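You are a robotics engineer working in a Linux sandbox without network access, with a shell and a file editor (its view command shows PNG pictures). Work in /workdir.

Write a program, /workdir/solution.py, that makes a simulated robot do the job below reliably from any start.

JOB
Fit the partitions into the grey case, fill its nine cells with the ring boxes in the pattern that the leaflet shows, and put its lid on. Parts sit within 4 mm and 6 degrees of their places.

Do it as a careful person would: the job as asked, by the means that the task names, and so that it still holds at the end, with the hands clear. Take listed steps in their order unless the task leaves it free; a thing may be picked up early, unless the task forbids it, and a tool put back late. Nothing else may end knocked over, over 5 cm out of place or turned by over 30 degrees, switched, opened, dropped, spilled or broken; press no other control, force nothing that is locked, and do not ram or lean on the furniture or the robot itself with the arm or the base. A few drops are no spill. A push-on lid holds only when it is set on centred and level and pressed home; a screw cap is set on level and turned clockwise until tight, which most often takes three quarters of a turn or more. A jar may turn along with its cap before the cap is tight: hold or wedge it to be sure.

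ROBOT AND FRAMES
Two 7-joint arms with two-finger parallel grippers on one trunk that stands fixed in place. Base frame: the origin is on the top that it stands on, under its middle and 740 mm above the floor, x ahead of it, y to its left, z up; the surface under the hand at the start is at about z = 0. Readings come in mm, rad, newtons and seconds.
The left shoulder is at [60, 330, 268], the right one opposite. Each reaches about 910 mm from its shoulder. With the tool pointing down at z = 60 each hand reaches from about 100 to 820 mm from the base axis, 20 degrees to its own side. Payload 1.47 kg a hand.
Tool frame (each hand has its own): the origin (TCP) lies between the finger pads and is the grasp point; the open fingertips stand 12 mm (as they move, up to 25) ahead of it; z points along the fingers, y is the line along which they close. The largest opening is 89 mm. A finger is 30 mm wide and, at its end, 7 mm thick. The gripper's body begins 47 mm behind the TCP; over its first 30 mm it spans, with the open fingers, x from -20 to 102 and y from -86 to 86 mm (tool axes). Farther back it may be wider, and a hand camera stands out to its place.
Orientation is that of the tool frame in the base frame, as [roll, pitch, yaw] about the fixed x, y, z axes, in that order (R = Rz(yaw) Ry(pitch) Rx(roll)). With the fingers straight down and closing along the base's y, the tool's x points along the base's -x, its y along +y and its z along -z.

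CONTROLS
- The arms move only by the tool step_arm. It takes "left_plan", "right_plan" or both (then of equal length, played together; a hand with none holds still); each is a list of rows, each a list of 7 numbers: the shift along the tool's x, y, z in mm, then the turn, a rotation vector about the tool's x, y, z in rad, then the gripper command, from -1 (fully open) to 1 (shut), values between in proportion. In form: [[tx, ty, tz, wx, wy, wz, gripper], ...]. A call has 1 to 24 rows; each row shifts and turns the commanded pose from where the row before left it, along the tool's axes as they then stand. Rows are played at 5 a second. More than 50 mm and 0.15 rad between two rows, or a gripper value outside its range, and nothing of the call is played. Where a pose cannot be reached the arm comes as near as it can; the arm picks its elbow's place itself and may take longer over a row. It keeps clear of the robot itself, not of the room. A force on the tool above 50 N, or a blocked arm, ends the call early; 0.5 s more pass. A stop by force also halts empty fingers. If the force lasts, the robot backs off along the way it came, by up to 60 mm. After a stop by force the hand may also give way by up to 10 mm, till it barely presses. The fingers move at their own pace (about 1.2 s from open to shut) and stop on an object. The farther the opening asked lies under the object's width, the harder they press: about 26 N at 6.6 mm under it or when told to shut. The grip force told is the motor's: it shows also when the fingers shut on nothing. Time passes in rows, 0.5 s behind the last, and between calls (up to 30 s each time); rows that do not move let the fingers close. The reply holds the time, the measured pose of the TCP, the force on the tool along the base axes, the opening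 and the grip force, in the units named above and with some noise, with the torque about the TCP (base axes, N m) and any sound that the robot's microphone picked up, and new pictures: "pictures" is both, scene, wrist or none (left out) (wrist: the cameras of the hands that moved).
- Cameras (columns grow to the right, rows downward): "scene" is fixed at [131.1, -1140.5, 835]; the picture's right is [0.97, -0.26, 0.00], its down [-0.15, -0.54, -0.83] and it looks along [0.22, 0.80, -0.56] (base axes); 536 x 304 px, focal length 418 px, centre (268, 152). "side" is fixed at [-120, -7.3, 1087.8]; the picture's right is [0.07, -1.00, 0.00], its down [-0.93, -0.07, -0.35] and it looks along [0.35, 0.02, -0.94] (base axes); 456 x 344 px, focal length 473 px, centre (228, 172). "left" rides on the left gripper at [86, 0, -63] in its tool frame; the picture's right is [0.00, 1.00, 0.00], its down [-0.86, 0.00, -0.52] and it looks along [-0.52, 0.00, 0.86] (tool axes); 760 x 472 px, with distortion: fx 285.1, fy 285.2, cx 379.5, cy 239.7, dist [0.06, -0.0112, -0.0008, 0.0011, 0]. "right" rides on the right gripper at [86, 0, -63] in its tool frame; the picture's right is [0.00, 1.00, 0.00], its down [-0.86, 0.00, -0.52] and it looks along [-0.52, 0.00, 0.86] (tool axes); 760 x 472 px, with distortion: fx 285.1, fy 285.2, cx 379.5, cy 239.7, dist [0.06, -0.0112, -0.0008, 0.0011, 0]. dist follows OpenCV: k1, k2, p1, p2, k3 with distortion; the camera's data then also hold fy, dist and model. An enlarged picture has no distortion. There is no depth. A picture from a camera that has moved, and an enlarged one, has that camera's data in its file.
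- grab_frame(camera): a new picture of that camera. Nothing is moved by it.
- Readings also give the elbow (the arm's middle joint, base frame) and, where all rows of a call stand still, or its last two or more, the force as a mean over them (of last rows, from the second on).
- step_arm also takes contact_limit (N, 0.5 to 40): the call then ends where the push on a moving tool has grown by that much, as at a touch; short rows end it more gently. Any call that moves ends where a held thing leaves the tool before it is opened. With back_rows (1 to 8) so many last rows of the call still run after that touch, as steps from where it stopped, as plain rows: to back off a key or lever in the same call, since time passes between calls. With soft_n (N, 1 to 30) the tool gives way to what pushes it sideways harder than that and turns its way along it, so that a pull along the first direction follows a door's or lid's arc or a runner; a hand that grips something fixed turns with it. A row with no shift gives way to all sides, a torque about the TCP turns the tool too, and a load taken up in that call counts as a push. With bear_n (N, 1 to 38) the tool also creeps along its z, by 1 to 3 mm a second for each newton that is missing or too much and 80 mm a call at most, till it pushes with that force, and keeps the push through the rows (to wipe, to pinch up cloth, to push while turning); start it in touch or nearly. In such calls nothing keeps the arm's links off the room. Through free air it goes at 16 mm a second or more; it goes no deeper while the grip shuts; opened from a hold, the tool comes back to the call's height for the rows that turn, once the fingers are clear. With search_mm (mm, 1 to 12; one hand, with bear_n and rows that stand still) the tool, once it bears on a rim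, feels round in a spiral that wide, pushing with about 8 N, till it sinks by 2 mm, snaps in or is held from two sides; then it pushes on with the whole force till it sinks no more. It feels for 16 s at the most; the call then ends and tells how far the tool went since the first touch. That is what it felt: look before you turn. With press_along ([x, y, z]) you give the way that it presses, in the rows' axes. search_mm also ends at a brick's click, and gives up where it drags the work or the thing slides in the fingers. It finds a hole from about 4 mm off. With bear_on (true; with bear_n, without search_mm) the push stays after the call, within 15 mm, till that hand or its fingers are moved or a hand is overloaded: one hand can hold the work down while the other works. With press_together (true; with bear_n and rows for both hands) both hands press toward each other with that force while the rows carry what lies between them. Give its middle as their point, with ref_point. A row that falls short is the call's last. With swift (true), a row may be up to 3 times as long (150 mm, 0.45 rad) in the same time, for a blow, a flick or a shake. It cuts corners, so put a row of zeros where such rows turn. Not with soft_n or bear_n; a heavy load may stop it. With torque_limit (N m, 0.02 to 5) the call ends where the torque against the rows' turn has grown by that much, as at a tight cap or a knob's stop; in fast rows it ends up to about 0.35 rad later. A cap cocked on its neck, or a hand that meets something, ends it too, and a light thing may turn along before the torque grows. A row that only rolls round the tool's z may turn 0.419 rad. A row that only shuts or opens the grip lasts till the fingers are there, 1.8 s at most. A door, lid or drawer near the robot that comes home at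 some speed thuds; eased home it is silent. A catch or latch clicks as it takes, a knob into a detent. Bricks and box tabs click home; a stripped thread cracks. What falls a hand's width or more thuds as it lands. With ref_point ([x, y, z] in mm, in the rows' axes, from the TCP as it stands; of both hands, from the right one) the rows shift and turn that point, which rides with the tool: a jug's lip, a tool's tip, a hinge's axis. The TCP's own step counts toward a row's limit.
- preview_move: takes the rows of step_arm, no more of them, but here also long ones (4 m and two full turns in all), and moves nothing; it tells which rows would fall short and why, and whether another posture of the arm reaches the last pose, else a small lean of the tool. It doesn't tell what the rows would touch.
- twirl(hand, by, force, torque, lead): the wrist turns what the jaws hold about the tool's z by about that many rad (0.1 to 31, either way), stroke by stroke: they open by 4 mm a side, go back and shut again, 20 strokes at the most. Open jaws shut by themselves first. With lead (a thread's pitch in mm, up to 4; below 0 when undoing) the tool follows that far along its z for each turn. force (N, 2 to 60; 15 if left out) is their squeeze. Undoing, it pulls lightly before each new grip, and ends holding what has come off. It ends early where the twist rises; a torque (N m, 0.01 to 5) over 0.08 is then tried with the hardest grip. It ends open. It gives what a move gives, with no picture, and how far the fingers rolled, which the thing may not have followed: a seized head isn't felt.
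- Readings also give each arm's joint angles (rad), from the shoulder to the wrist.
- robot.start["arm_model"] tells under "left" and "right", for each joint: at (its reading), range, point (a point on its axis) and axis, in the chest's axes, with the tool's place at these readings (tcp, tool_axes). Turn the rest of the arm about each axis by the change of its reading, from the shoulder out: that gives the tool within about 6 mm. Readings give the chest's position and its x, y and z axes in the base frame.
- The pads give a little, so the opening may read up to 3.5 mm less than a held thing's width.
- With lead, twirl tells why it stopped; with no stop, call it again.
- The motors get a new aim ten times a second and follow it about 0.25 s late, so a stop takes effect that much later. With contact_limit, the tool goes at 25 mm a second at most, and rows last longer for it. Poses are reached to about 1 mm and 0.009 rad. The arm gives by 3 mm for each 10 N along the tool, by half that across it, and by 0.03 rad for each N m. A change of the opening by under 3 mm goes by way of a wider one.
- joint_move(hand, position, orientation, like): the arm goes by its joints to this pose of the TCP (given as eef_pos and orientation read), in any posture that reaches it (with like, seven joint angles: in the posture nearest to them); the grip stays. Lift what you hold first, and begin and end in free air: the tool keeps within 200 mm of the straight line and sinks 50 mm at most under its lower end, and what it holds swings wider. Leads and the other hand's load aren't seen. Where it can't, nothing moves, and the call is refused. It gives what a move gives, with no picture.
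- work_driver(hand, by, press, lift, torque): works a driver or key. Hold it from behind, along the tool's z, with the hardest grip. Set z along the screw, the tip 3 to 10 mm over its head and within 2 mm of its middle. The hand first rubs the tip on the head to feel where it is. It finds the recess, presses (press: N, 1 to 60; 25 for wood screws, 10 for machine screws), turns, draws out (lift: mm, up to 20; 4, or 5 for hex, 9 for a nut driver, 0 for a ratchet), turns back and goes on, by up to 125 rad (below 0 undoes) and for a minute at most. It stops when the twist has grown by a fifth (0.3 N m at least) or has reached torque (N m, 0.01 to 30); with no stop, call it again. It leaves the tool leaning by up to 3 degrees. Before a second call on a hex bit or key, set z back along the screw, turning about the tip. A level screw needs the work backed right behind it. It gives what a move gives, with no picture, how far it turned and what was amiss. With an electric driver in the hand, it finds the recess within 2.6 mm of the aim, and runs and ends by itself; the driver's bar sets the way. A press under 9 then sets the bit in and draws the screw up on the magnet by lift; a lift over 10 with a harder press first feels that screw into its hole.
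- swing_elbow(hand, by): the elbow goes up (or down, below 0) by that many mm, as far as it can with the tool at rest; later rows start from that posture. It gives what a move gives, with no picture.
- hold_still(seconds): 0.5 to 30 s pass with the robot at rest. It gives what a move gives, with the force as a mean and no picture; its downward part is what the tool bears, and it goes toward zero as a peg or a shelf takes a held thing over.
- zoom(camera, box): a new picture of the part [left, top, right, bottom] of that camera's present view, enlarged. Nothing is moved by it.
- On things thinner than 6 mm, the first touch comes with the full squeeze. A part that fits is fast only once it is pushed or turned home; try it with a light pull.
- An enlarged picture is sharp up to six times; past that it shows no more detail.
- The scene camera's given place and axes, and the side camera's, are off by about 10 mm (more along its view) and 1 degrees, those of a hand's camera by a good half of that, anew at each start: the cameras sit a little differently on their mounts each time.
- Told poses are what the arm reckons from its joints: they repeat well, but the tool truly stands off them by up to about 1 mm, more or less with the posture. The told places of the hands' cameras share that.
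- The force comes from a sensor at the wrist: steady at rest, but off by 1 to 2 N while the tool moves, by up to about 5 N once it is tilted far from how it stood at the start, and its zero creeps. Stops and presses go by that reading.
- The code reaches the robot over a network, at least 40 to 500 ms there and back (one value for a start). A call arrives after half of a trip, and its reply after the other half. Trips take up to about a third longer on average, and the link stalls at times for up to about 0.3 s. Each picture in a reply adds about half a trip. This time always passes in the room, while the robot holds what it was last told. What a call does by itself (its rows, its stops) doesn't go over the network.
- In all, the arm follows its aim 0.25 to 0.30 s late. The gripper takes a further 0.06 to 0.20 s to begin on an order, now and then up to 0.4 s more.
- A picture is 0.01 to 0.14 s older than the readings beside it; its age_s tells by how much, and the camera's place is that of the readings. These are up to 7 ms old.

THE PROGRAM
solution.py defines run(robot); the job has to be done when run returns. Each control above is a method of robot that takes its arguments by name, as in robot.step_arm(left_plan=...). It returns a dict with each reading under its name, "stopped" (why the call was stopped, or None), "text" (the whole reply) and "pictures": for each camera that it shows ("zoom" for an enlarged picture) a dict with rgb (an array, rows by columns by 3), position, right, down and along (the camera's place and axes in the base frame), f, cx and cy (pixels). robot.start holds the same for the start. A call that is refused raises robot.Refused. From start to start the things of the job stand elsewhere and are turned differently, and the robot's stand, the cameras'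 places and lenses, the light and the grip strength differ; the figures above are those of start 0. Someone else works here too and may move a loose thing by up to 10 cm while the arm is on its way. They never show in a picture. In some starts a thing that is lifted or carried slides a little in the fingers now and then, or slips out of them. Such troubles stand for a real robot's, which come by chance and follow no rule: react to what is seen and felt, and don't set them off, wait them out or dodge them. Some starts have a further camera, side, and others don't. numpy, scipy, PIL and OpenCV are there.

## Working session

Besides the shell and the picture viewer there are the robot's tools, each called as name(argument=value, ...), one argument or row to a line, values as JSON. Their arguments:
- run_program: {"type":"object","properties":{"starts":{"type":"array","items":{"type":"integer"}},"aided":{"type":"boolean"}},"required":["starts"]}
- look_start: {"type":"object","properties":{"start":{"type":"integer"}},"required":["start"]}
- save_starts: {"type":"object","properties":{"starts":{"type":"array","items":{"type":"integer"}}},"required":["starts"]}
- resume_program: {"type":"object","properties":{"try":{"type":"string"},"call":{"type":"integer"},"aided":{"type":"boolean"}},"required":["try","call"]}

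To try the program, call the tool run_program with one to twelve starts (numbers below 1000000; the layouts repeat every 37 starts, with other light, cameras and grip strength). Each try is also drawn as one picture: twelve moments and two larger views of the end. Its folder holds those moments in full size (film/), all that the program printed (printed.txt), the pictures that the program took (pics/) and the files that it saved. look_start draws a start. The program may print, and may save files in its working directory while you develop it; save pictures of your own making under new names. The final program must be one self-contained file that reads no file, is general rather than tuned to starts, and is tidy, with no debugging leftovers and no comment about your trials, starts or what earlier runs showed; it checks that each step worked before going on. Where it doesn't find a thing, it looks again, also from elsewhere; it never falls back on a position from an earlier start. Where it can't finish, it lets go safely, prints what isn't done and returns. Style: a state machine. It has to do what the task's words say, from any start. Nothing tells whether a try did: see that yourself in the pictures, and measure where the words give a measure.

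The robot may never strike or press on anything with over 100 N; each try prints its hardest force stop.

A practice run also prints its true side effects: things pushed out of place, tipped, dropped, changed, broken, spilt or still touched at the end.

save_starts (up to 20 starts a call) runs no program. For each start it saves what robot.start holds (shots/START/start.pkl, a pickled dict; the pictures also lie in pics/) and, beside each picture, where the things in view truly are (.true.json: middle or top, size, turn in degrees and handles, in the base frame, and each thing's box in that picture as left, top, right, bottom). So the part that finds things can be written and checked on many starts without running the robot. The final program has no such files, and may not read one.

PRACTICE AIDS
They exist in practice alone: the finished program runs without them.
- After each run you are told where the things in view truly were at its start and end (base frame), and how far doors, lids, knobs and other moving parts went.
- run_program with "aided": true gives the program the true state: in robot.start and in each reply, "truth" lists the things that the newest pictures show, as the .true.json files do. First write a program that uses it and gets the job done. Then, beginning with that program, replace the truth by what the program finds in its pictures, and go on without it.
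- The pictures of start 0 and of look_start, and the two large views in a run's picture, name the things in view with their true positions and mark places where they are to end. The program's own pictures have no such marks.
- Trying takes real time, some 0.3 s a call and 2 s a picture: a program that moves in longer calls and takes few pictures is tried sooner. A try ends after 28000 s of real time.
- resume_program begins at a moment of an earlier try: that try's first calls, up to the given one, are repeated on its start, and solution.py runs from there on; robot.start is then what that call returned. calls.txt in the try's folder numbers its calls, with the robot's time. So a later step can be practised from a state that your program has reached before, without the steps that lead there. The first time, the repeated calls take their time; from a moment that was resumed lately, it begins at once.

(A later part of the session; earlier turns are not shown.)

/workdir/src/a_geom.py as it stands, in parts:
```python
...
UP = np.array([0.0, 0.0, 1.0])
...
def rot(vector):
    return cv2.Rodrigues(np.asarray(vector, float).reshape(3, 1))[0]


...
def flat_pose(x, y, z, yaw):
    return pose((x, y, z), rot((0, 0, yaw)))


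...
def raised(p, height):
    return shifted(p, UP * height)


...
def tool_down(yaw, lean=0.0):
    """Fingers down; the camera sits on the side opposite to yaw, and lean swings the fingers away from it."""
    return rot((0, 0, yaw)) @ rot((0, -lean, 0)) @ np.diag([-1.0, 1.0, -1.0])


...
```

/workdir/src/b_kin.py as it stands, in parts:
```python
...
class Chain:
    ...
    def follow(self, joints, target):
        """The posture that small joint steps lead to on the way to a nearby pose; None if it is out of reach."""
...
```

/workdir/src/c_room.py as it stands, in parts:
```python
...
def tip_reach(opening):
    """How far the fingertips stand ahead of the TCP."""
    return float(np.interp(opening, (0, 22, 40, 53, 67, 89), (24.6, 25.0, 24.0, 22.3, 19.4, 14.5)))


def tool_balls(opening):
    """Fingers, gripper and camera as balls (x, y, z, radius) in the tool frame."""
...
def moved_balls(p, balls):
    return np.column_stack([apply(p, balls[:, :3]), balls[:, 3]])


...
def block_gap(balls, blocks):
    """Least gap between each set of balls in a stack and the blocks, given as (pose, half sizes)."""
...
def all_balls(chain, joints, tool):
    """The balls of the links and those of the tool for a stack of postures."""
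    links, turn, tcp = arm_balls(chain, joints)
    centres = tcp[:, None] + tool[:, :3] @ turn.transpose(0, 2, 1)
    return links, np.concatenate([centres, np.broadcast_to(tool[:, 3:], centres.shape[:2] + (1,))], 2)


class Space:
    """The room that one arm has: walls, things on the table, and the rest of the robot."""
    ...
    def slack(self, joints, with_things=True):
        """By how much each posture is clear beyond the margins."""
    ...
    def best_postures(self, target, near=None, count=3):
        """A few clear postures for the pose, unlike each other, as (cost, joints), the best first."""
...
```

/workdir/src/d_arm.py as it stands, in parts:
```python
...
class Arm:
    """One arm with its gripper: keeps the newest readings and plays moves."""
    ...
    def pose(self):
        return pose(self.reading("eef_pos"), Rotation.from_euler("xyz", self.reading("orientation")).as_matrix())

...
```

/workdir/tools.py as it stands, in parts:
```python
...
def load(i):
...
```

View /workdir/tmp/a.png

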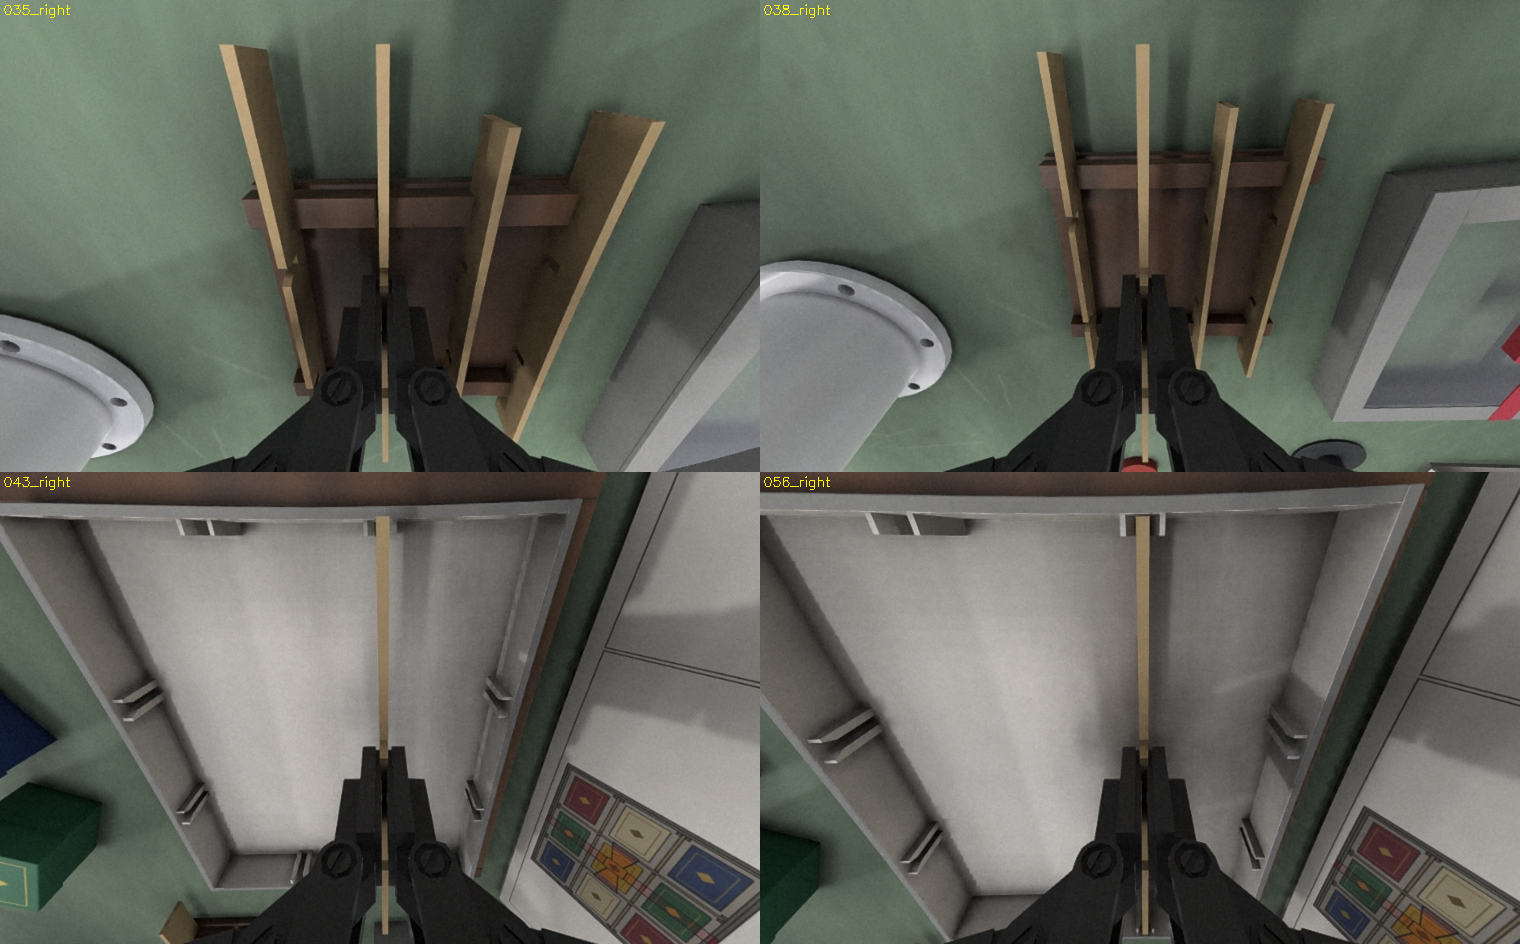

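```bash
cd /workdir; cat > src/e_parts.py <<'E'

# ---------------------------------------------------------------- the parts and their places

# The case's frame lies on the table under its middle; x points away from the robot, y along the long side.
CASE_HALF = np.array([85.5, 103.5])
CASE_RIM, CASE_WALL, CASE_FLOOR = 26.0, 3.0, 3.0
SLOT_X, SLOT_Y = 28.0, 34.0
HOLDER_HALF, HOLDER_TOP = np.array([96.5, 114.5]), 12.0
RACK_BED, RACK_TOP = 6.0, 14.0
# A part's frame lies at its middle, with x along its length and z up. The lid is measured without its bow.
HALF = {"long": np.array([99.5, 1.5, 11.0]), "short": np.array([81.5, 1.5, 11.0]),
        "box": np.array([27.0, 20.0, 20.0]), "lid": np.array([107.0, 89.0, 14.0])}
BOW_HALF, KNOT_WIDTH = np.array([34.0, 12.0, 10.0]), 22.0
LID_SEAT = 31.0
LEAFLET_HALF_WIDTH, LEAFLET_LENGTH, LEAFLET_LEAN = 210.0, 325.0, math.radians(35)
# The leaflet's view from above: the far row first, each row from left to right.
PATTERN = (("blue", "green", "red"), ("cream", "yellow", "cream"), ("red", "green", "blue"))


class Part:
    def __init__(self, kind, place, colour=None):
        self.kind, self.pose, self.colour = kind, place, colour
        self.half = HALF[kind]
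        self.failures = 0

    def __str__(self):
        return {"box": f"{self.colour} ring box", "lid": "lid"}.get(self.kind, f"{self.kind} partition")

    @property
    def blocks(self):
        blocks = [(self.pose, self.half)]
        if self.kind == "lid":
            blocks.append((self.pose @ pose(UP * (self.half[2] + BOW_HALF[2])), BOW_HALF))
        return blocks


class Seat:
    """Where one part belongs, in the case's frame."""

    def __init__(self, step, kind, x, y, z, yaw, colour=None):
        self.step, self.kind, self.colour, self.local = step, kind, colour, flat_pose(x, y, z, yaw)
        self.part = None

    def __str__(self):
        return f"{Part(self.kind, None, self.colour)} at ({self.local[0, 3]:.0f}, {self.local[1, 3]:.0f}) in the case"

    def takes(self, part):
        return (part.kind, part.colour) == (self.kind, self.colour)


def seats_in_order():
    """The leaflet's steps: long partitions, short partitions, the three rows, the lid."""
    across, level = math.pi / 2, CASE_FLOOR + HALF["long"][2]
    seats = [Seat(0, "long", x, 0, level, across) for x in (SLOT_X, -SLOT_X)]
    seats += [Seat(1, "short", 0, y, level, 0) for y in (SLOT_Y, -SLOT_Y)]
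    for row, colours in enumerate(PATTERN):
        seats += [Seat(2 + row, "box", 2 * SLOT_X * (1 - row), 2 * SLOT_Y * (1 - column), CASE_FLOOR + HALF["box"][2],
                       across, colour) for column, colour in enumerate(colours)]
    return seats + [Seat(5, "lid", 0, 0, LID_SEAT, across)]


class Grasp:
    """A way to hold a part: the TCP's pose in the part's frame, and the openings round it."""

    def __init__(self, local, width, play, cost):
        self.local, self.width, self.opening, self.cost = local, width, width + 2 * play, cost


def pinch(yaw, lean, along, lowest, width):
    """The TCP's pose with the fingertips' lower corner at the height lowest and their middle near along."""
    turn = tool_down(yaw, lean)
    tip = turn[:, 0] * along * (1, 1, 0) + UP * (lowest + 15 * abs(math.sin(lean)))
    return pose(tip - turn[:, 2] * (tip_reach(width) - 6) + UP * 6 * math.cos(lean), turn)


def grasps_for(part):
    """Upright grasps first; the tool leans only about the line along which the fingers close."""
    found = []
    leans = [math.radians(degrees) for degrees in (0, -14, 14, -26, 26, -36, 36)]
    for yaw, lean in itertools.product((0, math.pi), leans):
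        if part.kind == "box":
            for turn, width, cost in ((0, 2 * part.half[1], 0), (math.pi / 2, 2 * part.half[0], 1.0)):
                for play in (8, 4):
                    found.append(Grasp(pinch(yaw + turn, lean, 0, 5.5, width), width, play,
                                       cost + 5 * abs(lean) + (1.5 if play < 8 else 0)))
        elif part.kind == "lid":
            found.append(Grasp(pinch(yaw, lean, 0, part.half[2] + 2.5, KNOT_WIDTH), KNOT_WIDTH, 9, 8 * abs(lean)))
        else:
            for along in (12, 0, 30, -12, -30, 55, -55) if part.kind == "long" else (0,):
                found.append(Grasp(pinch(yaw, lean, along, -3, 3), 3, 5.5,
                                   6 * abs(lean) + (abs(along - 12) / 15 if part.kind == "long" else 0)))
    return found


class Table:
    """What is known of the things on the table."""

    def __init__(self):
        self.case = None
        self.rack = None
        self.leaflets = []
        self.left_wall, self.far_wall = None, None
        self.parts = []
        self.seats = seats_in_order()

    def walls(self):
        """Tall things, as blocks."""
        blocks = [(pose((0, self.left_wall + 500, 0)), np.array([3000, 500, 3000])),
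                  (pose((self.far_wall + 500, 0, 0)), np.array([500, 3000, 3000]))]
        return blocks

    def stands(self):
        slab = np.array([75, LEAFLET_HALF_WIDTH, LEAFLET_LENGTH / 2])
        return [(foot @ pose(matrix=rot((0, LEAFLET_LEAN, 0))) @ pose(slab * (1, 0, 1)), slab) for foot in self.leaflets]

    def things(self, without=None, case=True):
        """Low things, as blocks."""
        blocks = [(pose(-UP * 100), np.array([3000, 3000, 100]))] + self.stands()
        if self.case is not None and case:
            blocks += [(self.case, np.r_[CASE_HALF, CASE_RIM]), (self.case, np.r_[HOLDER_HALF, HOLDER_TOP])]
        return blocks + [block for part in self.parts if part is not without for block in part.blocks]

    def seat_of(self, part):
        return next((seat for seat in self.seats if seat.part is part), None)

E
cat > src/f_plan.py <<'E'

# ---------------------------------------------------------------- planning a transfer

HOVER = 75.0


def space_for(arm, other, table, tool=None, without=None, other_joints=None):
    other_joints = other.joints if other_joints is None else other_joints
    balls = np.vstack([part[0] for part in all_balls(other.chain, other_joints, other.balls)])
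    return Space(arm.chain, arm.balls if tool is None else tool, table.walls(), table.things(without), balls)


def shaft(space, low, height, near=None):
    """Postures at that height over a pose from which the tool can go straight down to it, as (cost, joints)."""
    found = []
    for cost, joints in space.best_postures(low, near):
        way = [joints]
        for share in (0.33, 0.67, 1.0):
            if way[-1] is not None:
                way.append(space.chain.follow(way[-1], raised(low, height * share)))
        if way[-1] is not None and space.slack(np.array(way), with_things=False).min() > 0:
            found.append((cost, way[-1]))
    return found


def finger_gap(tool_pose, openings, blocks):
    """Least gap between the tool and the blocks on its way straight down to a pose."""
    return min(block_gap(np.array([moved_balls(raised(tool_pose, height), tool_balls(opening))
                                   for height in (0, 10, 20, 35, 60)]), blocks).min() for opening in openings)


class Transfer:
    """One arm takes one part, with one grasp, to one pose."""

    def __init__(self, cost, arm, part, grasp, goal, over_part, over_goal):
        self.cost, self.arm, self.part, self.grasp, self.goal = cost, arm, part, grasp, goal
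        self.over_part, self.over_goal = over_part, over_goal
        self.seat = None


def transfers(arms, table, part, goals, enough=1.5):
    """Ways to bring the part to one of the poses, the best first. The idle arm is taken to be parked."""
    found = []
    around = table.things(without=part)
    around_goal = table.things(without=part, case=part.kind == "box")
    for grasp in sorted(grasps_for(part), key=lambda grasp: grasp.cost):
        if found and grasp.cost > min(option.cost for option in found) + enough:
            break
        pick = part.pose @ grasp.local
        gap = finger_gap(pick, (grasp.opening, grasp.width), around)
        if gap < 0.8:
            continue
        for arm, other in itertools.permutations(arms):
            space = space_for(arm, other, table, tool_balls(grasp.opening), part, other.parking)
            starts = shaft(space, pick, HOVER)
            for goal in goals if starts else ():
                drop = goal @ grasp.local
                if finger_gap(drop, (grasp.width + 6,), around_goal) < 0.8:
                    continue
                tight = max(0.0, 20 - finger_gap(drop, (grasp.width + 6,), table.stands())) / 10
                tight += max(0.0, 20 - finger_gap(pick, (grasp.opening,), table.stands())) / 10
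                for start_cost, start in starts:
                    for end_cost, end in shaft(space, drop, HOVER * 0.7, start)[:1]:
                        cost = grasp.cost + start_cost + end_cost + tight + max(0.0, 4 - gap) / 3
                        found.append(Transfer(cost, arm, part, grasp, goal, start, end))
    return sorted(found, key=lambda option: option.cost)


def both_ways(goal):
    return [goal, goal @ flat_pose(0, 0, 0, math.pi)]

E
cat > t_plan.py <<'E'
from tools import *
import time,sys
for f in ('a_geom','b_kin','c_room','d_arm','e_parts','f_plan'): exec(open(f'src/{f}.py').read())
np.set_printoptions(precision=2,suppress=True,linewidth=200)
class R: pass
def table_from(T):
    t=Table()
    if not any(x['name']=='trade case' for x in T):
        T=T+[dict(name='trade case',centre=[315,390,13],yaw=-90),dict(name='case leaflet',centre=[574,470,133],yaw=-90)]
    for x in T:
        n=x['name']; c=x['centre']; a=math.radians(x['yaw'])
        if n=='trade case': t.case=flat_pose(c[0],c[1],0,a+math.pi/2)
        elif n=='case leaflet': t.leaflets.append(flat_pose(c[0],c[1],0,a+math.pi/2)@pose((-96,0,0)))
        elif 'partition' in n: t.parts.append(Part(n.split()[0],flat_pose(*c,a)))
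        elif 'ring box' in n: t.parts.append(Part('box',flat_pose(*c,a),n.split()[0]))
        elif 'lid' in n: t.parts.append(Part('lid',flat_pose(c[0],c[1],14,a)))
    t.left_wall=t.case[1,3]+595; t.far_wall=t.case[0,3]+375
    t.leaflets.append(t.case@pose((175,-715,0)))
    return t
if __name__=='__main__':
  for i in map(int,sys.argv[1:]):
    s,T=load(i); r=R(); r.start=s; rd=dict(s); arms=[Arm(r,h,rd) for h in ('left','right')]
    t=table_from(T); t0=time.time(); out=[]
    for seat in t.seats:
        opts=[o for p in t.parts if seat.takes(p) and not t.seat_of(p) for o in transfers(arms,t,p,both_ways(t.case@seat.local))[:1]]
        if not opts: out.append('NONE:'+str(seat)+str([p.pose[:2,3] for p in t.parts if seat.takes(p) and not t.seat_of(p)])); continue
        o=min(opts,key=lambda o:o.cost); 
        lean=math.degrees(math.acos(-o.grasp.local[2,2]))
        out.append(f"{o.arm.name[0]}{o.cost:.1f}"+(f"/lean{lean:.0f}" if lean>1 else '')+('/54' if o.grasp.width>50 else '')+(f'@{o.part.pose[:2,3]}' if o.cost>4 else ''))
        o.part.pose=o.goal; seat.part=o.part
    print(i,' '.join(out),f'{time.time()-t0:.0f}s',flush=True)
E
(python3 t_plan.py $(seq 0 18) > tmp/p1.txt 2>&1 & python3 t_plan.py $(seq 19 36) > tmp/p2.txt 2>&1; wait); cat tmp/p1.txt tmp/p2.txt
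```

```text
Still running in the background as job /tmp/bash_jobs.1000/6ca0943043df (pid 1729).
```

```bash
cd /workdir; cat /tmp/bash_jobs.1000/6ca0943043df/rc 2>/dev/null; cat tmp/p1.txt tmp/p2.txt; ps aux | grep t_plan | head; env | grep -i thread
```

```text
0 l1.3 l1.3 l1.5 l1.5 r1.0 l0.8 r0.9 l1.0 l0.9 l1.2 l1.5 r1.8 l1.1 r0.8 140s
1 l1.6 l1.6 r1.6 l1.7 l0.9 r1.4 r1.1 r1.0 l1.1 l1.3 l0.9 r1.7 l1.1 r0.9 129s
2 l2.5 l2.6 r1.6 r2.1 l0.9 l1.1 r1.0 l1.3 r1.3 l1.9 l0.9 r1.3 l1.1 r1.3 159s
3 l1.3 l1.6 l1.5 l1.4 l1.1 r1.2 r1.2 r1.0 l1.5 r1.2 l1.4 l1.7 r1.8 r1.0 148s
4 l1.6 l1.6 r1.6 l1.8 l1.1 r1.1 r1.0 r0.9 l0.9 l1.2 l1.3 l1.0 r3.9/54 r0.9 135s
5 l2.5 l2.6 r1.6 r2.1 l1.1 r0.9 r1.1 l0.7 r1.3 r1.9 r1.2 r1.1 l1.6 r1.1 146s
6 l1.1 r1.4 r1.6 l1.2 r1.8 l1.1 r1.2 l1.2 l0.9 l4.1@[133. 464.] l3.0/lean14 r1.1 l2.2 r1.0 123s
7 l1.1 r1.4 r1.6 l1.2 l1.0 l1.3 l1.0 r1.3 l3.4/lean14/54 l1.2 r2.3 r1.6 l4.1@[109. 462.] r0.9 109s
8 l1.2 l1.2 l1.3 l1.3 r0.9 l1.0 l1.3 r1.2 l1.4 l3.8 l1.3 r1.1 l1.2 r0.9 115s
19 l1.6 l1.6 r1.6 l1.8 r1.0 r1.0 r1.6 r0.8 l1.1 l3.9/lean14 l1.7 l1.4 l1.1 r1.3 144s
20 l2.1 l3.1 l1.8 l2.2 l1.4 l1.2 l1.7 l1.3 l1.4 l1.7 l4.0/lean26 l3.3 l4.5/lean26@[111. 466.] l1.5 141s
21 l1.3 l1.6 l1.5 l1.4 r0.8 r1.2 r1.2 l1.1 l0.9 l1.3 r1.7 l2.8/lean14 r1.5 r1.0 163s
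22 l1.6 l1.6 r1.6 l1.8 l0.8 l0.9 r1.4 r0.8 l1.6 r1.3 l2.7 r2.2 l1.4 r1.1 132s
23 l1.1 l1.2 l1.3 l1.3 l1.0 l1.0 r1.1 l1.0 r0.9 r1.4 l3.8 r1.2 l1.5 r0.8 143s
24 l1.6 l2.5 l1.7 l1.7 l0.9 l1.3 r0.9 l1.1 l1.0 r1.7 l1.1 r3.4/54 l2.8/lean14 r0.9 151s
25 l1.6 l1.6 r1.6 l1.8 r1.0 l0.9 l1.3 r1.0 l1.4 l1.2 r1.9 l1.6 l1.0 r0.9 117s
26 l1.6 l1.6 r1.6 l1.8 l1.0 r0.9 r0.8 l1.0 r1.0 r1.8 l0.9 r1.5 l1.2 r0.9 110s
27 l1.6 l1.6 r1.6 l1.8 l1.2 r1.0 r1.0 l1.0 l1.0 r2.3 l1.5 l1.0 l1.3 r0.9 128s
agent     1881  0.0  0.0   4320  2644 ?        S    10:14   0:00 grep t_plan
```

```bash
cd /workdir; pkill -f t_plan.py; ls -la . src; wc -l src/*.py; cat src/a_geom.py src/b_kin.py
```

```text
.:
total 116
drwxr-xr-x  8 agent agent  4096 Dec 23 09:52 .
drwxr-xr-x 22 root  root   4096 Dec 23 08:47 ..
-rw-r--r--  1 agent agent   937 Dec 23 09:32 e1.py
-rw-r--r--  1 agent agent  1880 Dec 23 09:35 e2.py
-rw-r--r--  1 agent agent  2308 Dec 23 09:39 e3.py
-rw-r--r--  1 agent agent  1395 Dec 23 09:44 e4.py
-rw-r--r--  1 agent agent  1988 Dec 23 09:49 e5.py
-rwxr-xr-x  1 agent agent    41 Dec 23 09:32 mk.sh
-rwxr-xr-x  1 agent agent    87 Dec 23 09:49 mk2.sh
-rw-r--r--  1 agent agent   476 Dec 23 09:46 mont.py
drwxr-xr-x  2 agent agent  4096 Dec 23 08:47 pics
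drwxr-xr-x  8 agent agent  4096 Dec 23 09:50 runs
drwxr-xr-x 39 agent agent  4096 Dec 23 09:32 shots
-rw-r--r--  1 agent agent 21343 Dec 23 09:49 solution.py
drwxr-xr-x  2 agent agent  4096 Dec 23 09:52 src
drwxr-xr-x  3 agent agent  4096 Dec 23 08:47 start0
-rw-r--r--  1 agent agent   735 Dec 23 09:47 t_ik.py
-rw-r--r--  1 agent agent  1364 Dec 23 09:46 t_m2.py
-rw-r--r--  1 agent agent  2375 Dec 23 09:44 t_meas.py
-rw-r--r--  1 agent agent  1904 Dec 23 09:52 t_plan.py
-rw-r--r--  1 agent agent  1421 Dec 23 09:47 t_sk.py
drwxr-xr-x  2 agent agent  4096 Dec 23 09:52 tmp
-rw-r--r--  1 agent agent  1441 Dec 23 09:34 tools.py
-rw-r--r--  1 agent agent  1494 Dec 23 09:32 xlib.py

src:
total 44
drwxr-xr-x 2 agent agent 4096 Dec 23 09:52 .
drwxr-xr-x 8 agent agent 4096 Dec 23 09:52 ..
-rw-r--r-- 1 agent agent 2197 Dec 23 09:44 a_geom.py
-rw-r--r-- 1 agent agent 5098 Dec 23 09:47 b_kin.py
-rw-r--r-- 1 agent agent 8031 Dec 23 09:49 c_room.py
-rw-r--r-- 1 agent agent 4029 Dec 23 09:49 d_arm.py
-rw-r--r-- 1 agent agent 5654 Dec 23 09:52 e_parts.py
-rw-r--r-- 1 agent agent 3357 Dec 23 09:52 f_plan.py
   88 src/a_geom.py
   94 src/b_kin.py
  155 src/c_room.py
   95 src/d_arm.py
  125 src/e_parts.py
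   71 src/f_plan.py
  628 total
"""Packs the ring box case: partitions, nine ring boxes, lid."""
import itertools
import math

import cv2
import numpy as np
from scipy.optimize import least_squares
from scipy.spatial.transform import Rotation

# Lengths are in mm, angles in rad, places in the base frame unless a name says otherwise.

UP = np.array([0.0, 0.0, 1.0])


# ---------------------------------------------------------------- poses

def rot(vector):
    return cv2.Rodrigues(np.asarray(vector, float).reshape(3, 1))[0]


def rotvec(matrix):
    return Rotation.from_matrix(matrix).as_rotvec()


def pose(position=(0, 0, 0), matrix=None):
    result = np.eye(4)
    result[:3, 3] = position
    if matrix is not None:
        result[:3, :3] = matrix
    return result


def flat_pose(x, y, z, yaw):
    return pose((x, y, z), rot((0, 0, yaw)))


def nudge(six):
    """The pose made of a shift and a rotation vector."""
    return pose(six[:3], rot(six[3:6]))


def inverse(p):
    return pose(-p[:3, :3].T @ p[:3, 3], p[:3, :3].T)


def apply(p, points):
    return np.asarray(points, float) @ p[:3, :3].T + p[:3, 3]


def shifted(p, shift):
    return pose(p[:3, 3] + shift, p[:3, :3])


def raised(p, height):
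    return shifted(p, UP * height)


def yaw_of(p):
    return math.atan2(p[1, 0], p[0, 0])


def tilt_of(p):
    return math.acos(min(1.0, max(-1.0, p[2, 2])))


def wrap(angle, period=2 * math.pi):
    return (angle + period / 2) % period - period / 2


def apart(a, b):
    """Distance and angle between two poses."""
    return np.linalg.norm(a[:3, 3] - b[:3, 3]), np.linalg.norm(rotvec(a[:3, :3].T @ b[:3, :3]))


def tool_down(yaw, lean=0.0):
    """Fingers down; the camera sits on the side opposite to yaw, and lean swings the fingers away from it."""
    return rot((0, 0, yaw)) @ rot((0, -lean, 0)) @ np.diag([-1.0, 1.0, -1.0])


def line_points(a, b, spacing):
    a, b = np.asarray(a, float), np.asarray(b, float)
    count = max(2, int(round(np.linalg.norm(b - a) / spacing)) + 1)
    return a + np.linspace(0, 1, count)[:, None] * (b - a)


def rectangle(half_x, half_y, z):
    return np.array([[half_x, half_y, z], [-half_x, half_y, z], [-half_x, -half_y, z], [half_x, -half_y, z]], float)


# ---------------------------------------------------------------- arm kinematics

def turns(axis, angles):
    """A stack of rotations about y (axis 1) or z (axis 2)."""
    angles = np.asarray(angles, float)
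    i, j = (axis + 1) % 3, (axis + 2) % 3
    result = np.zeros(angles.shape + (3, 3))
    result[..., axis, axis] = 1
    result[..., i, i] = result[..., j, j] = np.cos(angles)
    result[..., j, i] = np.sin(angles)
    result[..., i, j] = -result[..., j, i]
    return result


class Chain:
    """One arm. With all joints at zero it stands upright and its axes run along z, y, z, y, z, y, z."""

    def __init__(self, model, chest):
        frame, points, axes = pose(chest), [], []
        for point, axis, at in zip(model["point"], model["axis"], model["at"]):
            axis = np.array(axis) / np.linalg.norm(axis)
            points.append(apply(frame, point))
            axes.append(frame[:3, :3] @ axis)
            frame = frame @ pose(point) @ pose(matrix=rot(-axis * at)) @ pose(-np.array(point))
        plane = np.array([1.0, 0.0, 1.0])
        self.sign = np.array([np.sign(axis[2 - i % 2]) for i, axis in enumerate(axes)])
        self.low, self.high = np.array(model["range"]).T
        self.shoulder = points[0]
        self.upper = (points[3] - points[0]) * plane
        self.fore = (points[4] - points[3]) * plane
        self.hand = (apply(frame, model["tcp"]) - points[4]) * plane
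        self.mount = np.round(frame[:3, :3] @ np.array(model["tool_axes"]).T)

    def forward(self, joints):
        """Link rotations (n, 7, 3, 3) and the places of elbow, wrist and TCP for a stack of postures."""
        angles = np.atleast_2d(joints) * self.sign
        links = list(itertools.accumulate((turns(2 - i % 2, angles[:, i]) for i in range(7)), np.matmul))
        elbow = self.shoulder + links[2] @ self.upper
        wrist = elbow + links[3] @ self.fore
        return np.stack(links, 1), elbow, wrist, wrist + links[5] @ self.hand

    def tool(self, joints):
        links, _, _, tcp = self.forward(joints)
        return pose(tcp[0], links[0, 6] @ self.mount)

    def postures(self, target, margin=0.04):
        """All postures that reach the pose, sampled along the last joint."""
        last = np.arange(self.low[6], self.high[6], 0.025)
        sixth = target[:3, :3] @ self.mount.T @ turns(2, -last)
        span = target[:3, 3] - sixth @ self.hand - self.shoulder
        length = np.linalg.norm(span, axis=1)
        along, hinge = span / length[:, None], sixth[:, :, 1]
        a, b = np.linalg.norm(self.upper), np.linalg.norm(self.fore)
        found = []
        with np.errstate(invalid="ignore", divide="ignore"):
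            bend = (np.arccos((length ** 2 - a * a - b * b) / (2 * a * b))
                    + math.atan2(self.upper[0], self.upper[2]) - math.atan2(self.fore[0], self.fore[2]))
            inner = self.upper + turns(1, bend) @ self.fore
            slant = np.arctan2(inner[:, 0], inner[:, 2])
            overlap = (hinge * along).sum(1)
            size = np.sqrt(1 - overlap ** 2)
            first = (hinge - overlap[:, None] * along) / size[:, None]
            swivel = np.arccos(-overlap / (size * np.tan(bend - slant)))
            for side in (1, -1):
                across = np.cos(swivel)[:, None] * first + side * np.sin(swivel)[:, None] * np.cross(along, first)
                third = np.stack([across, np.cross(along, across), along], 2) @ turns(1, -slant)
                rest = (third @ turns(1, bend)).transpose(0, 2, 1) @ sixth
                for lean in (1, -1):
                    found.append(np.stack([
                        np.arctan2(lean * third[:, 1, 2], lean * third[:, 0, 2]), lean * np.arccos(third[:, 2, 2]),
                        np.arctan2(lean * third[:, 2, 1], -lean * third[:, 2, 0]), bend,
                        np.arctan2(-rest[:, 0, 1], rest[:, 1, 1]), np.arctan2(-rest[:, 2, 0], rest[:, 2, 2]),
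                        last], 1) * self.sign)
            found = np.concatenate(found)
            return found[((found > self.low + margin) & (found < self.high - margin)).all(1)]

    def follow(self, joints, target):
        """The posture that small joint steps lead to on the way to a nearby pose; None if it is out of reach."""
        joints = np.array(joints, float)
        for _ in range(40):
            links, elbow, wrist, tcp = (part[0] for part in self.forward(joints))
            error = np.r_[(target[:3, 3] - tcp) / 300, rotvec(target[:3, :3] @ (links[6] @ self.mount).T)]
            size = np.linalg.norm(error)
            if size < 2e-4:
                return joints
            axes = np.array([links[i][:, 2 - i % 2] for i in range(7)]) * self.sign[:, None]
            levers = tcp - np.array([self.shoulder] * 3 + [elbow, wrist, wrist, tcp])
            jacobian = np.hstack([np.cross(axes, levers) / 300, axes]).T
            joints += jacobian.T @ np.linalg.solve(jacobian @ jacobian.T + 1e-4 * np.eye(6), error * min(1, 0.12 / size))
            if (joints < self.low).any() or (joints > self.high).any():
                break
        return None
```

```bash
cd /workdir; cat src/c_room.py src/d_arm.py
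```

```text
# ---------------------------------------------------------------- clearance

MAX_OPENING = 88.8
# link, joint that it is measured from (shoulder, elbow, wrist), x, y, z, radius; the left arm is the mirror image
ARM_BALLS = np.array([
    (0, 0, 0, 0, -262, 62), (0, 0, 0, 0, -200, 48), (0, 0, 0, 0, -150, 48), (0, 0, 0, 0, -100, 48),
    (0, 0, 0, 0, -50, 48), (0, 0, 0, 0, 0, 52), (1, 0, 0, 70, 0, 54), (1, 0, 0, 65, 95, 54), (1, 0, 0, 0, 110, 50),
    (1, 0, 0, 0, 180, 48), (2, 1, -52, 0, -50, 48), (2, 1, 0, 0, 0, 52), (3, 1, 0, -70, 0, 52),
    (3, 1, -72, -65, 65, 52), (3, 1, -77, 0, 75, 50), (3, 1, -77, 0, 160, 45), (4, 2, 0, -20, -130, 40),
    (4, 2, 0, -55, -75, 38), (4, 2, 0, -62, 0, 44), (5, 2, 0, 0, 0, 44), (5, 2, -76, 0, -15, 44),
    (5, 2, -76, 0, 35, 42), (5, 2, -76, 0, 85, 42)], float)
FOOT, FAR_LINKS = slice(0, 7), slice(16, None)
POST_BALLS = np.array([(0, 0, 25, 52), (25, 0, 90, 38), (-45, 0, 90, 48), (-120, 0, 810, 80)]
                      + [(*p, 32) for p in line_points((-40, 0, 130), (-150, 0, 720), 50)], float)


def tip_reach(opening):
    """How far the fingertips stand ahead of the TCP."""
    return float(np.interp(opening, (0, 22, 40, 53, 67, 89), (24.6, 25.0, 24.0, 22.3, 19.4, 14.5)))


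def tool_balls(opening):
    """Fingers, gripper and camera as balls (x, y, z, radius) in the tool frame."""
    y, z = opening / 2, tip_reach(opening)
    finger = [(x, y + dy, z - dz, 1) for x in (-14, -5, 5, 14) for dy in (1, 6) for dz in (1, 11)]
    finger += [(x, y + 6.5, z - dz, 7) for x in (-8, 8) for dz in (24, 36)]
    finger += [(0, y + 11, z - 46, 14), (0, y + 26, z - 61, 17), (0, y / 2 + 30, -75, 20), (0, 18, -105, 36)]
    finger = np.array(finger, float)
    rest = [(0, 0, -140, 42), (86, 0, -71, 25), (70, 0, -105, 18), (48, 0, -130, 18)]
    return np.vstack([finger, finger * (1, -1, 1, 1), rest])


def moved_balls(p, balls):
    return np.column_stack([apply(p, balls[:, :3]), balls[:, 3]])


def block_balls(half):
    """Points over the faces of a block, as balls of no size."""
    grid = np.array(list(itertools.product(*(np.linspace(-h, h, 2 + int(h / 16)) for h in half))))
    return np.column_stack([grid, np.zeros(len(grid))])


def ball_gap(balls, others):
    """Least gap between each set of balls in a stack and the other balls."""
    distance = np.linalg.norm(balls[..., :, None, :3] - others[..., None, :, :3], axis=-1)
    return (distance - balls[..., :, None, 3] - others[..., None, :, 3]).min((-1, -2))


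def block_gap(balls, blocks):
    """Least gap between each set of balls in a stack and the blocks, given as (pose, half sizes)."""
    least = np.full(balls.shape[:-2], 1000.0)
    for place, half in blocks:
        outside = np.abs(apply(inverse(place), balls[..., :3])) - half
        distance = np.linalg.norm(np.maximum(outside, 0), axis=-1) + np.minimum(outside.max(-1), 0)
        least = np.minimum(least, (distance - balls[..., 3]).min(-1))
    return least


def arm_balls(chain, joints):
    """The balls of the links and the poses of the tool for a stack of postures."""
    links, elbow, wrist, tcp = chain.forward(joints)
    origins = np.stack([np.broadcast_to(chain.shoulder, elbow.shape), elbow, wrist], 1)
    local = ARM_BALLS[:, 2:5] * (1, chain.sign[0], 1)
    centres = origins[:, ARM_BALLS[:, 1].astype(int)] + np.einsum(
        "nkij,kj->nki", links[:, ARM_BALLS[:, 0].astype(int)], local)
    radii = np.broadcast_to(ARM_BALLS[:, 5:], centres.shape[:2] + (1,))
    return np.concatenate([centres, radii], 2), links[:, 6] @ chain.mount, tcp


def all_balls(chain, joints, tool):
    """The balls of the links and those of the tool for a stack of postures."""
    links, turn, tcp = arm_balls(chain, joints)
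    centres = tcp[:, None] + tool[:, :3] @ turn.transpose(0, 2, 1)
    return links, np.concatenate([centres, np.broadcast_to(tool[:, 3:], centres.shape[:2] + (1,))], 2)


class Space:
    """The room that one arm has: walls, things on the table, and the rest of the robot."""

    WALL_MARGIN, ROBOT_MARGIN, THING_MARGIN = 22.0, 10.0, 10.0

    def __init__(self, chain, tool, walls, things, other_arm):
        self.chain, self.tool, self.walls, self.things = chain, tool, walls, things
        self.robot = np.vstack([POST_BALLS, other_arm[other_arm[:, 3] > 10]])

    def slack(self, joints, with_things=True):
        """By how much each posture is clear beyond the margins."""
        links, tool = all_balls(self.chain, joints, self.tool)
        moving = links[:, FOOT.stop - 1:]
        coarse = tool[:, (self.tool[:, 3] > 5) | (np.arange(len(self.tool)) % 3 == 0)]
        both = np.concatenate([moving, coarse], 1)
        slack = np.minimum(block_gap(both, self.walls) - self.WALL_MARGIN, moving[:, :, 2].min(1) - 130)
        own = np.minimum(ball_gap(np.concatenate([links[:, FAR_LINKS], coarse], 1), links[:, FOOT]),
                         ball_gap(coarse, links[:, 7:18]))
        slack = np.minimum(slack, np.minimum(own, ball_gap(both, self.robot)) - self.ROBOT_MARGIN)
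        if with_things:
            slack = np.minimum(slack, block_gap(tool, self.things) - self.THING_MARGIN)
        return slack

    def best_postures(self, target, near=None, count=3):
        """A few clear postures for the pose, unlike each other, as (cost, joints), the best first."""
        found = self.chain.postures(target)[::2]
        if not len(found):
            return []
        to_limit = np.minimum(found - self.chain.low, self.chain.high - found)
        cost = ((600 - self.chain.forward(found)[1][:, 2]) / 300 + 0.25 * found[:, 2] ** 2 + 0.25 * found[:, 4] ** 2
                + 1.5 * np.exp(-to_limit / 0.2).sum(1) + 1.5 * np.exp(-np.abs(found[:, 5]) / 0.2)
                + 1.5 * np.exp(-(found[:, 3] - 0.4) / 0.25))
        if near is not None:
            cost += 0.15 * np.abs(found - near).sum(1)
        slack = self.slack(found, with_things=False)
        cost += 2.0 * np.exp(-np.maximum(slack, 0) / 12)
        best = []
        for i in np.argsort(cost):
            if slack[i] > 0 and all(np.abs(found[i] - joints).max() > 0.6 for _, joints in best):
                best.append((cost[i], found[i]))
                if len(best) == count:
                    break
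        return best

    def passable(self, way, floor=0.0):
        for a, b in zip(way, way[1:]):
            between = line_points(a, b, 0.05)
            if self.slack(between[::6]).min() < floor or self.slack(between).min() < floor:
                return False
        return True

    def route(self, start, goal):
        """Postures to go through, by straight joint moves; None if no way is found."""
        floor = min(0.0, self.slack(np.array([start, goal])).min() - 2)
        ends = [(start, goal)]
        for height in (0, 25, 60, 130, 220):
            if height:
                lifted = [self.chain.follow(q, raised(self.chain.tool(q), height)) for q in (start, goal)]
                ends.append(tuple(old if new is None else new for old, new in zip(ends[-1], lifted)))
            a, b = ends[-1]
            low = [self.chain.tool(q)[2, 3] for q in (a, b)]
            middle = self.chain.tool((a + b) / 2)
            bowed = self.chain.follow((a + b) / 2, raised(middle, max(0.0, max(low) - middle[2, 3])))
            for way in ([start, a, b, goal], [start, a, bowed, b, goal]):
                if all(q is not None for q in way) and self.passable(way, floor):
                    return way[1:]
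        dice = np.random.default_rng(1)
        for attempt in range(240):
            a, b = ends[attempt % len(ends)]
            spread = 0.25 + attempt / 250
            vias = [np.clip(a + (b - a) * share + dice.normal(0, spread, 7) * (1, 0.6, 1, 0.8, 0.6, 0.6, 0.6),
                            self.chain.low + 0.1, self.chain.high - 0.1)
                    for share in ((0.5,), (0.2, 0.8))[attempt % 2]]
            way = [start, a, *vias, b, goal]
            if self.slack(np.array(vias)).min() > 10 and self.passable(way, floor):
                return way[1:]
        return None


# ---------------------------------------------------------------- moving

class Trouble(Exception):
    """A step did not work; the state that tried it may look again and retry."""


class Arm:
    """One arm with its gripper: keeps the newest readings and plays moves."""

    def __init__(self, robot, name, readings):
        self.robot, self.name, self.readings = robot, name, readings
        self.chain = Chain(robot.start["arm_model"][name], robot.start["chest position"])
        self.opening = MAX_OPENING
        self.load = np.zeros((0, 4))
        self.mount_error = np.zeros(6)
        self.calibrated = False
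        self.aim = self.pose

    def reading(self, key):
        return np.array(self.readings[f"{self.name}_{key}"], float)

    @property
    def pose(self):
        return pose(self.reading("eef_pos"), Rotation.from_euler("xyz", self.reading("orientation")).as_matrix())

    @property
    def joints(self):
        return self.reading("joint angles")

    @property
    def width(self):
        return float(self.reading("grip_width"))

    @property
    def balls(self):
        return np.vstack([tool_balls(self.width), self.load])

    @property
    def parking(self):
        """High over its own side, with the shoulder's bulge turned to the back."""
        side = self.chain.sign[0]
        return np.array([1.45 * side, -0.1, -1.45 * side, 1.25, 0.0, 1.9, -1.6 * side]) * self.chain.sign

    def note(self, reply):
        self.readings.update(reply)
        return reply

    def play(self, rows, **options):
        command = float(np.clip(1 - 2 * self.opening / MAX_OPENING, -1, 1))
        plan = [[float(value) for value in row] + [command] for row in rows]
        return self.note(self.robot.step_arm(**{f"{self.name}_plan": plan}, **options))

    def rows_to(self, target, step):
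        turn = rotvec(self.aim[:3, :3].T @ target[:3, :3])
        shift = target[:3, 3] - self.aim[:3, 3]
        count = int(max(1, math.ceil(np.linalg.norm(shift) / step), math.ceil(np.linalg.norm(turn) / min(0.1, step / 150))))
        return [np.r_[(self.aim[:3, :3] @ rot(turn * i / count)).T @ shift / count, turn / count] for i in range(count)]

    def glide(self, target, step=20.0, **options):
        """Goes straight to the pose; tells whether the move ran to its end."""
        rows = self.rows_to(target, step)
        for first in range(0, len(rows), 24):
            if self.play(rows[first:first + 24], **options)["stopped"]:
                self.aim = self.pose
                return False
        self.aim = target if apart(self.pose, target)[0] < 3 else self.pose
        return True

    def can_glide(self, target):
        reply = self.robot.preview_move(**{f"{self.name}_plan": [
            [float(value) for value in row] + [float(1 - 2 * self.opening / MAX_OPENING)]
            for row in self.rows_to(target, 45)]})
        return "every row is in reach" in reply["text"]

    def grip(self, opening):
        self.opening = opening
        self.play([np.zeros(6)])

    def joint_move(self, joints):
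        target = self.chain.tool(joints)
        reply = self.note(self.robot.joint_move(
            hand=self.name, position=target[:3, 3].tolist(), like=np.asarray(joints).tolist(),
            orientation=Rotation.from_matrix(target[:3, :3]).as_euler("xyz").tolist()))
        self.aim = self.pose if reply["stopped"] else target
        return not reply["stopped"]

    def legs(self, start, goal):
        """Splits a joint move until the tool keeps near the straight line between the ends of each part."""
        path = self.chain.forward(start + np.linspace(0, 1, 9)[:, None] * (goal - start))[3]
        stray = np.linalg.norm(path - (path[0] + np.linspace(0, 1, 9)[:, None] * (path[-1] - path[0])), axis=1)
        if stray.max() < 120 and path[:, 2].min() > min(path[0, 2], path[-1, 2]) - 30:
            return [goal] if np.abs(goal - start).max() > 0.004 else []
        return self.legs(start, (start + goal) / 2) + self.legs((start + goal) / 2, goal)
```

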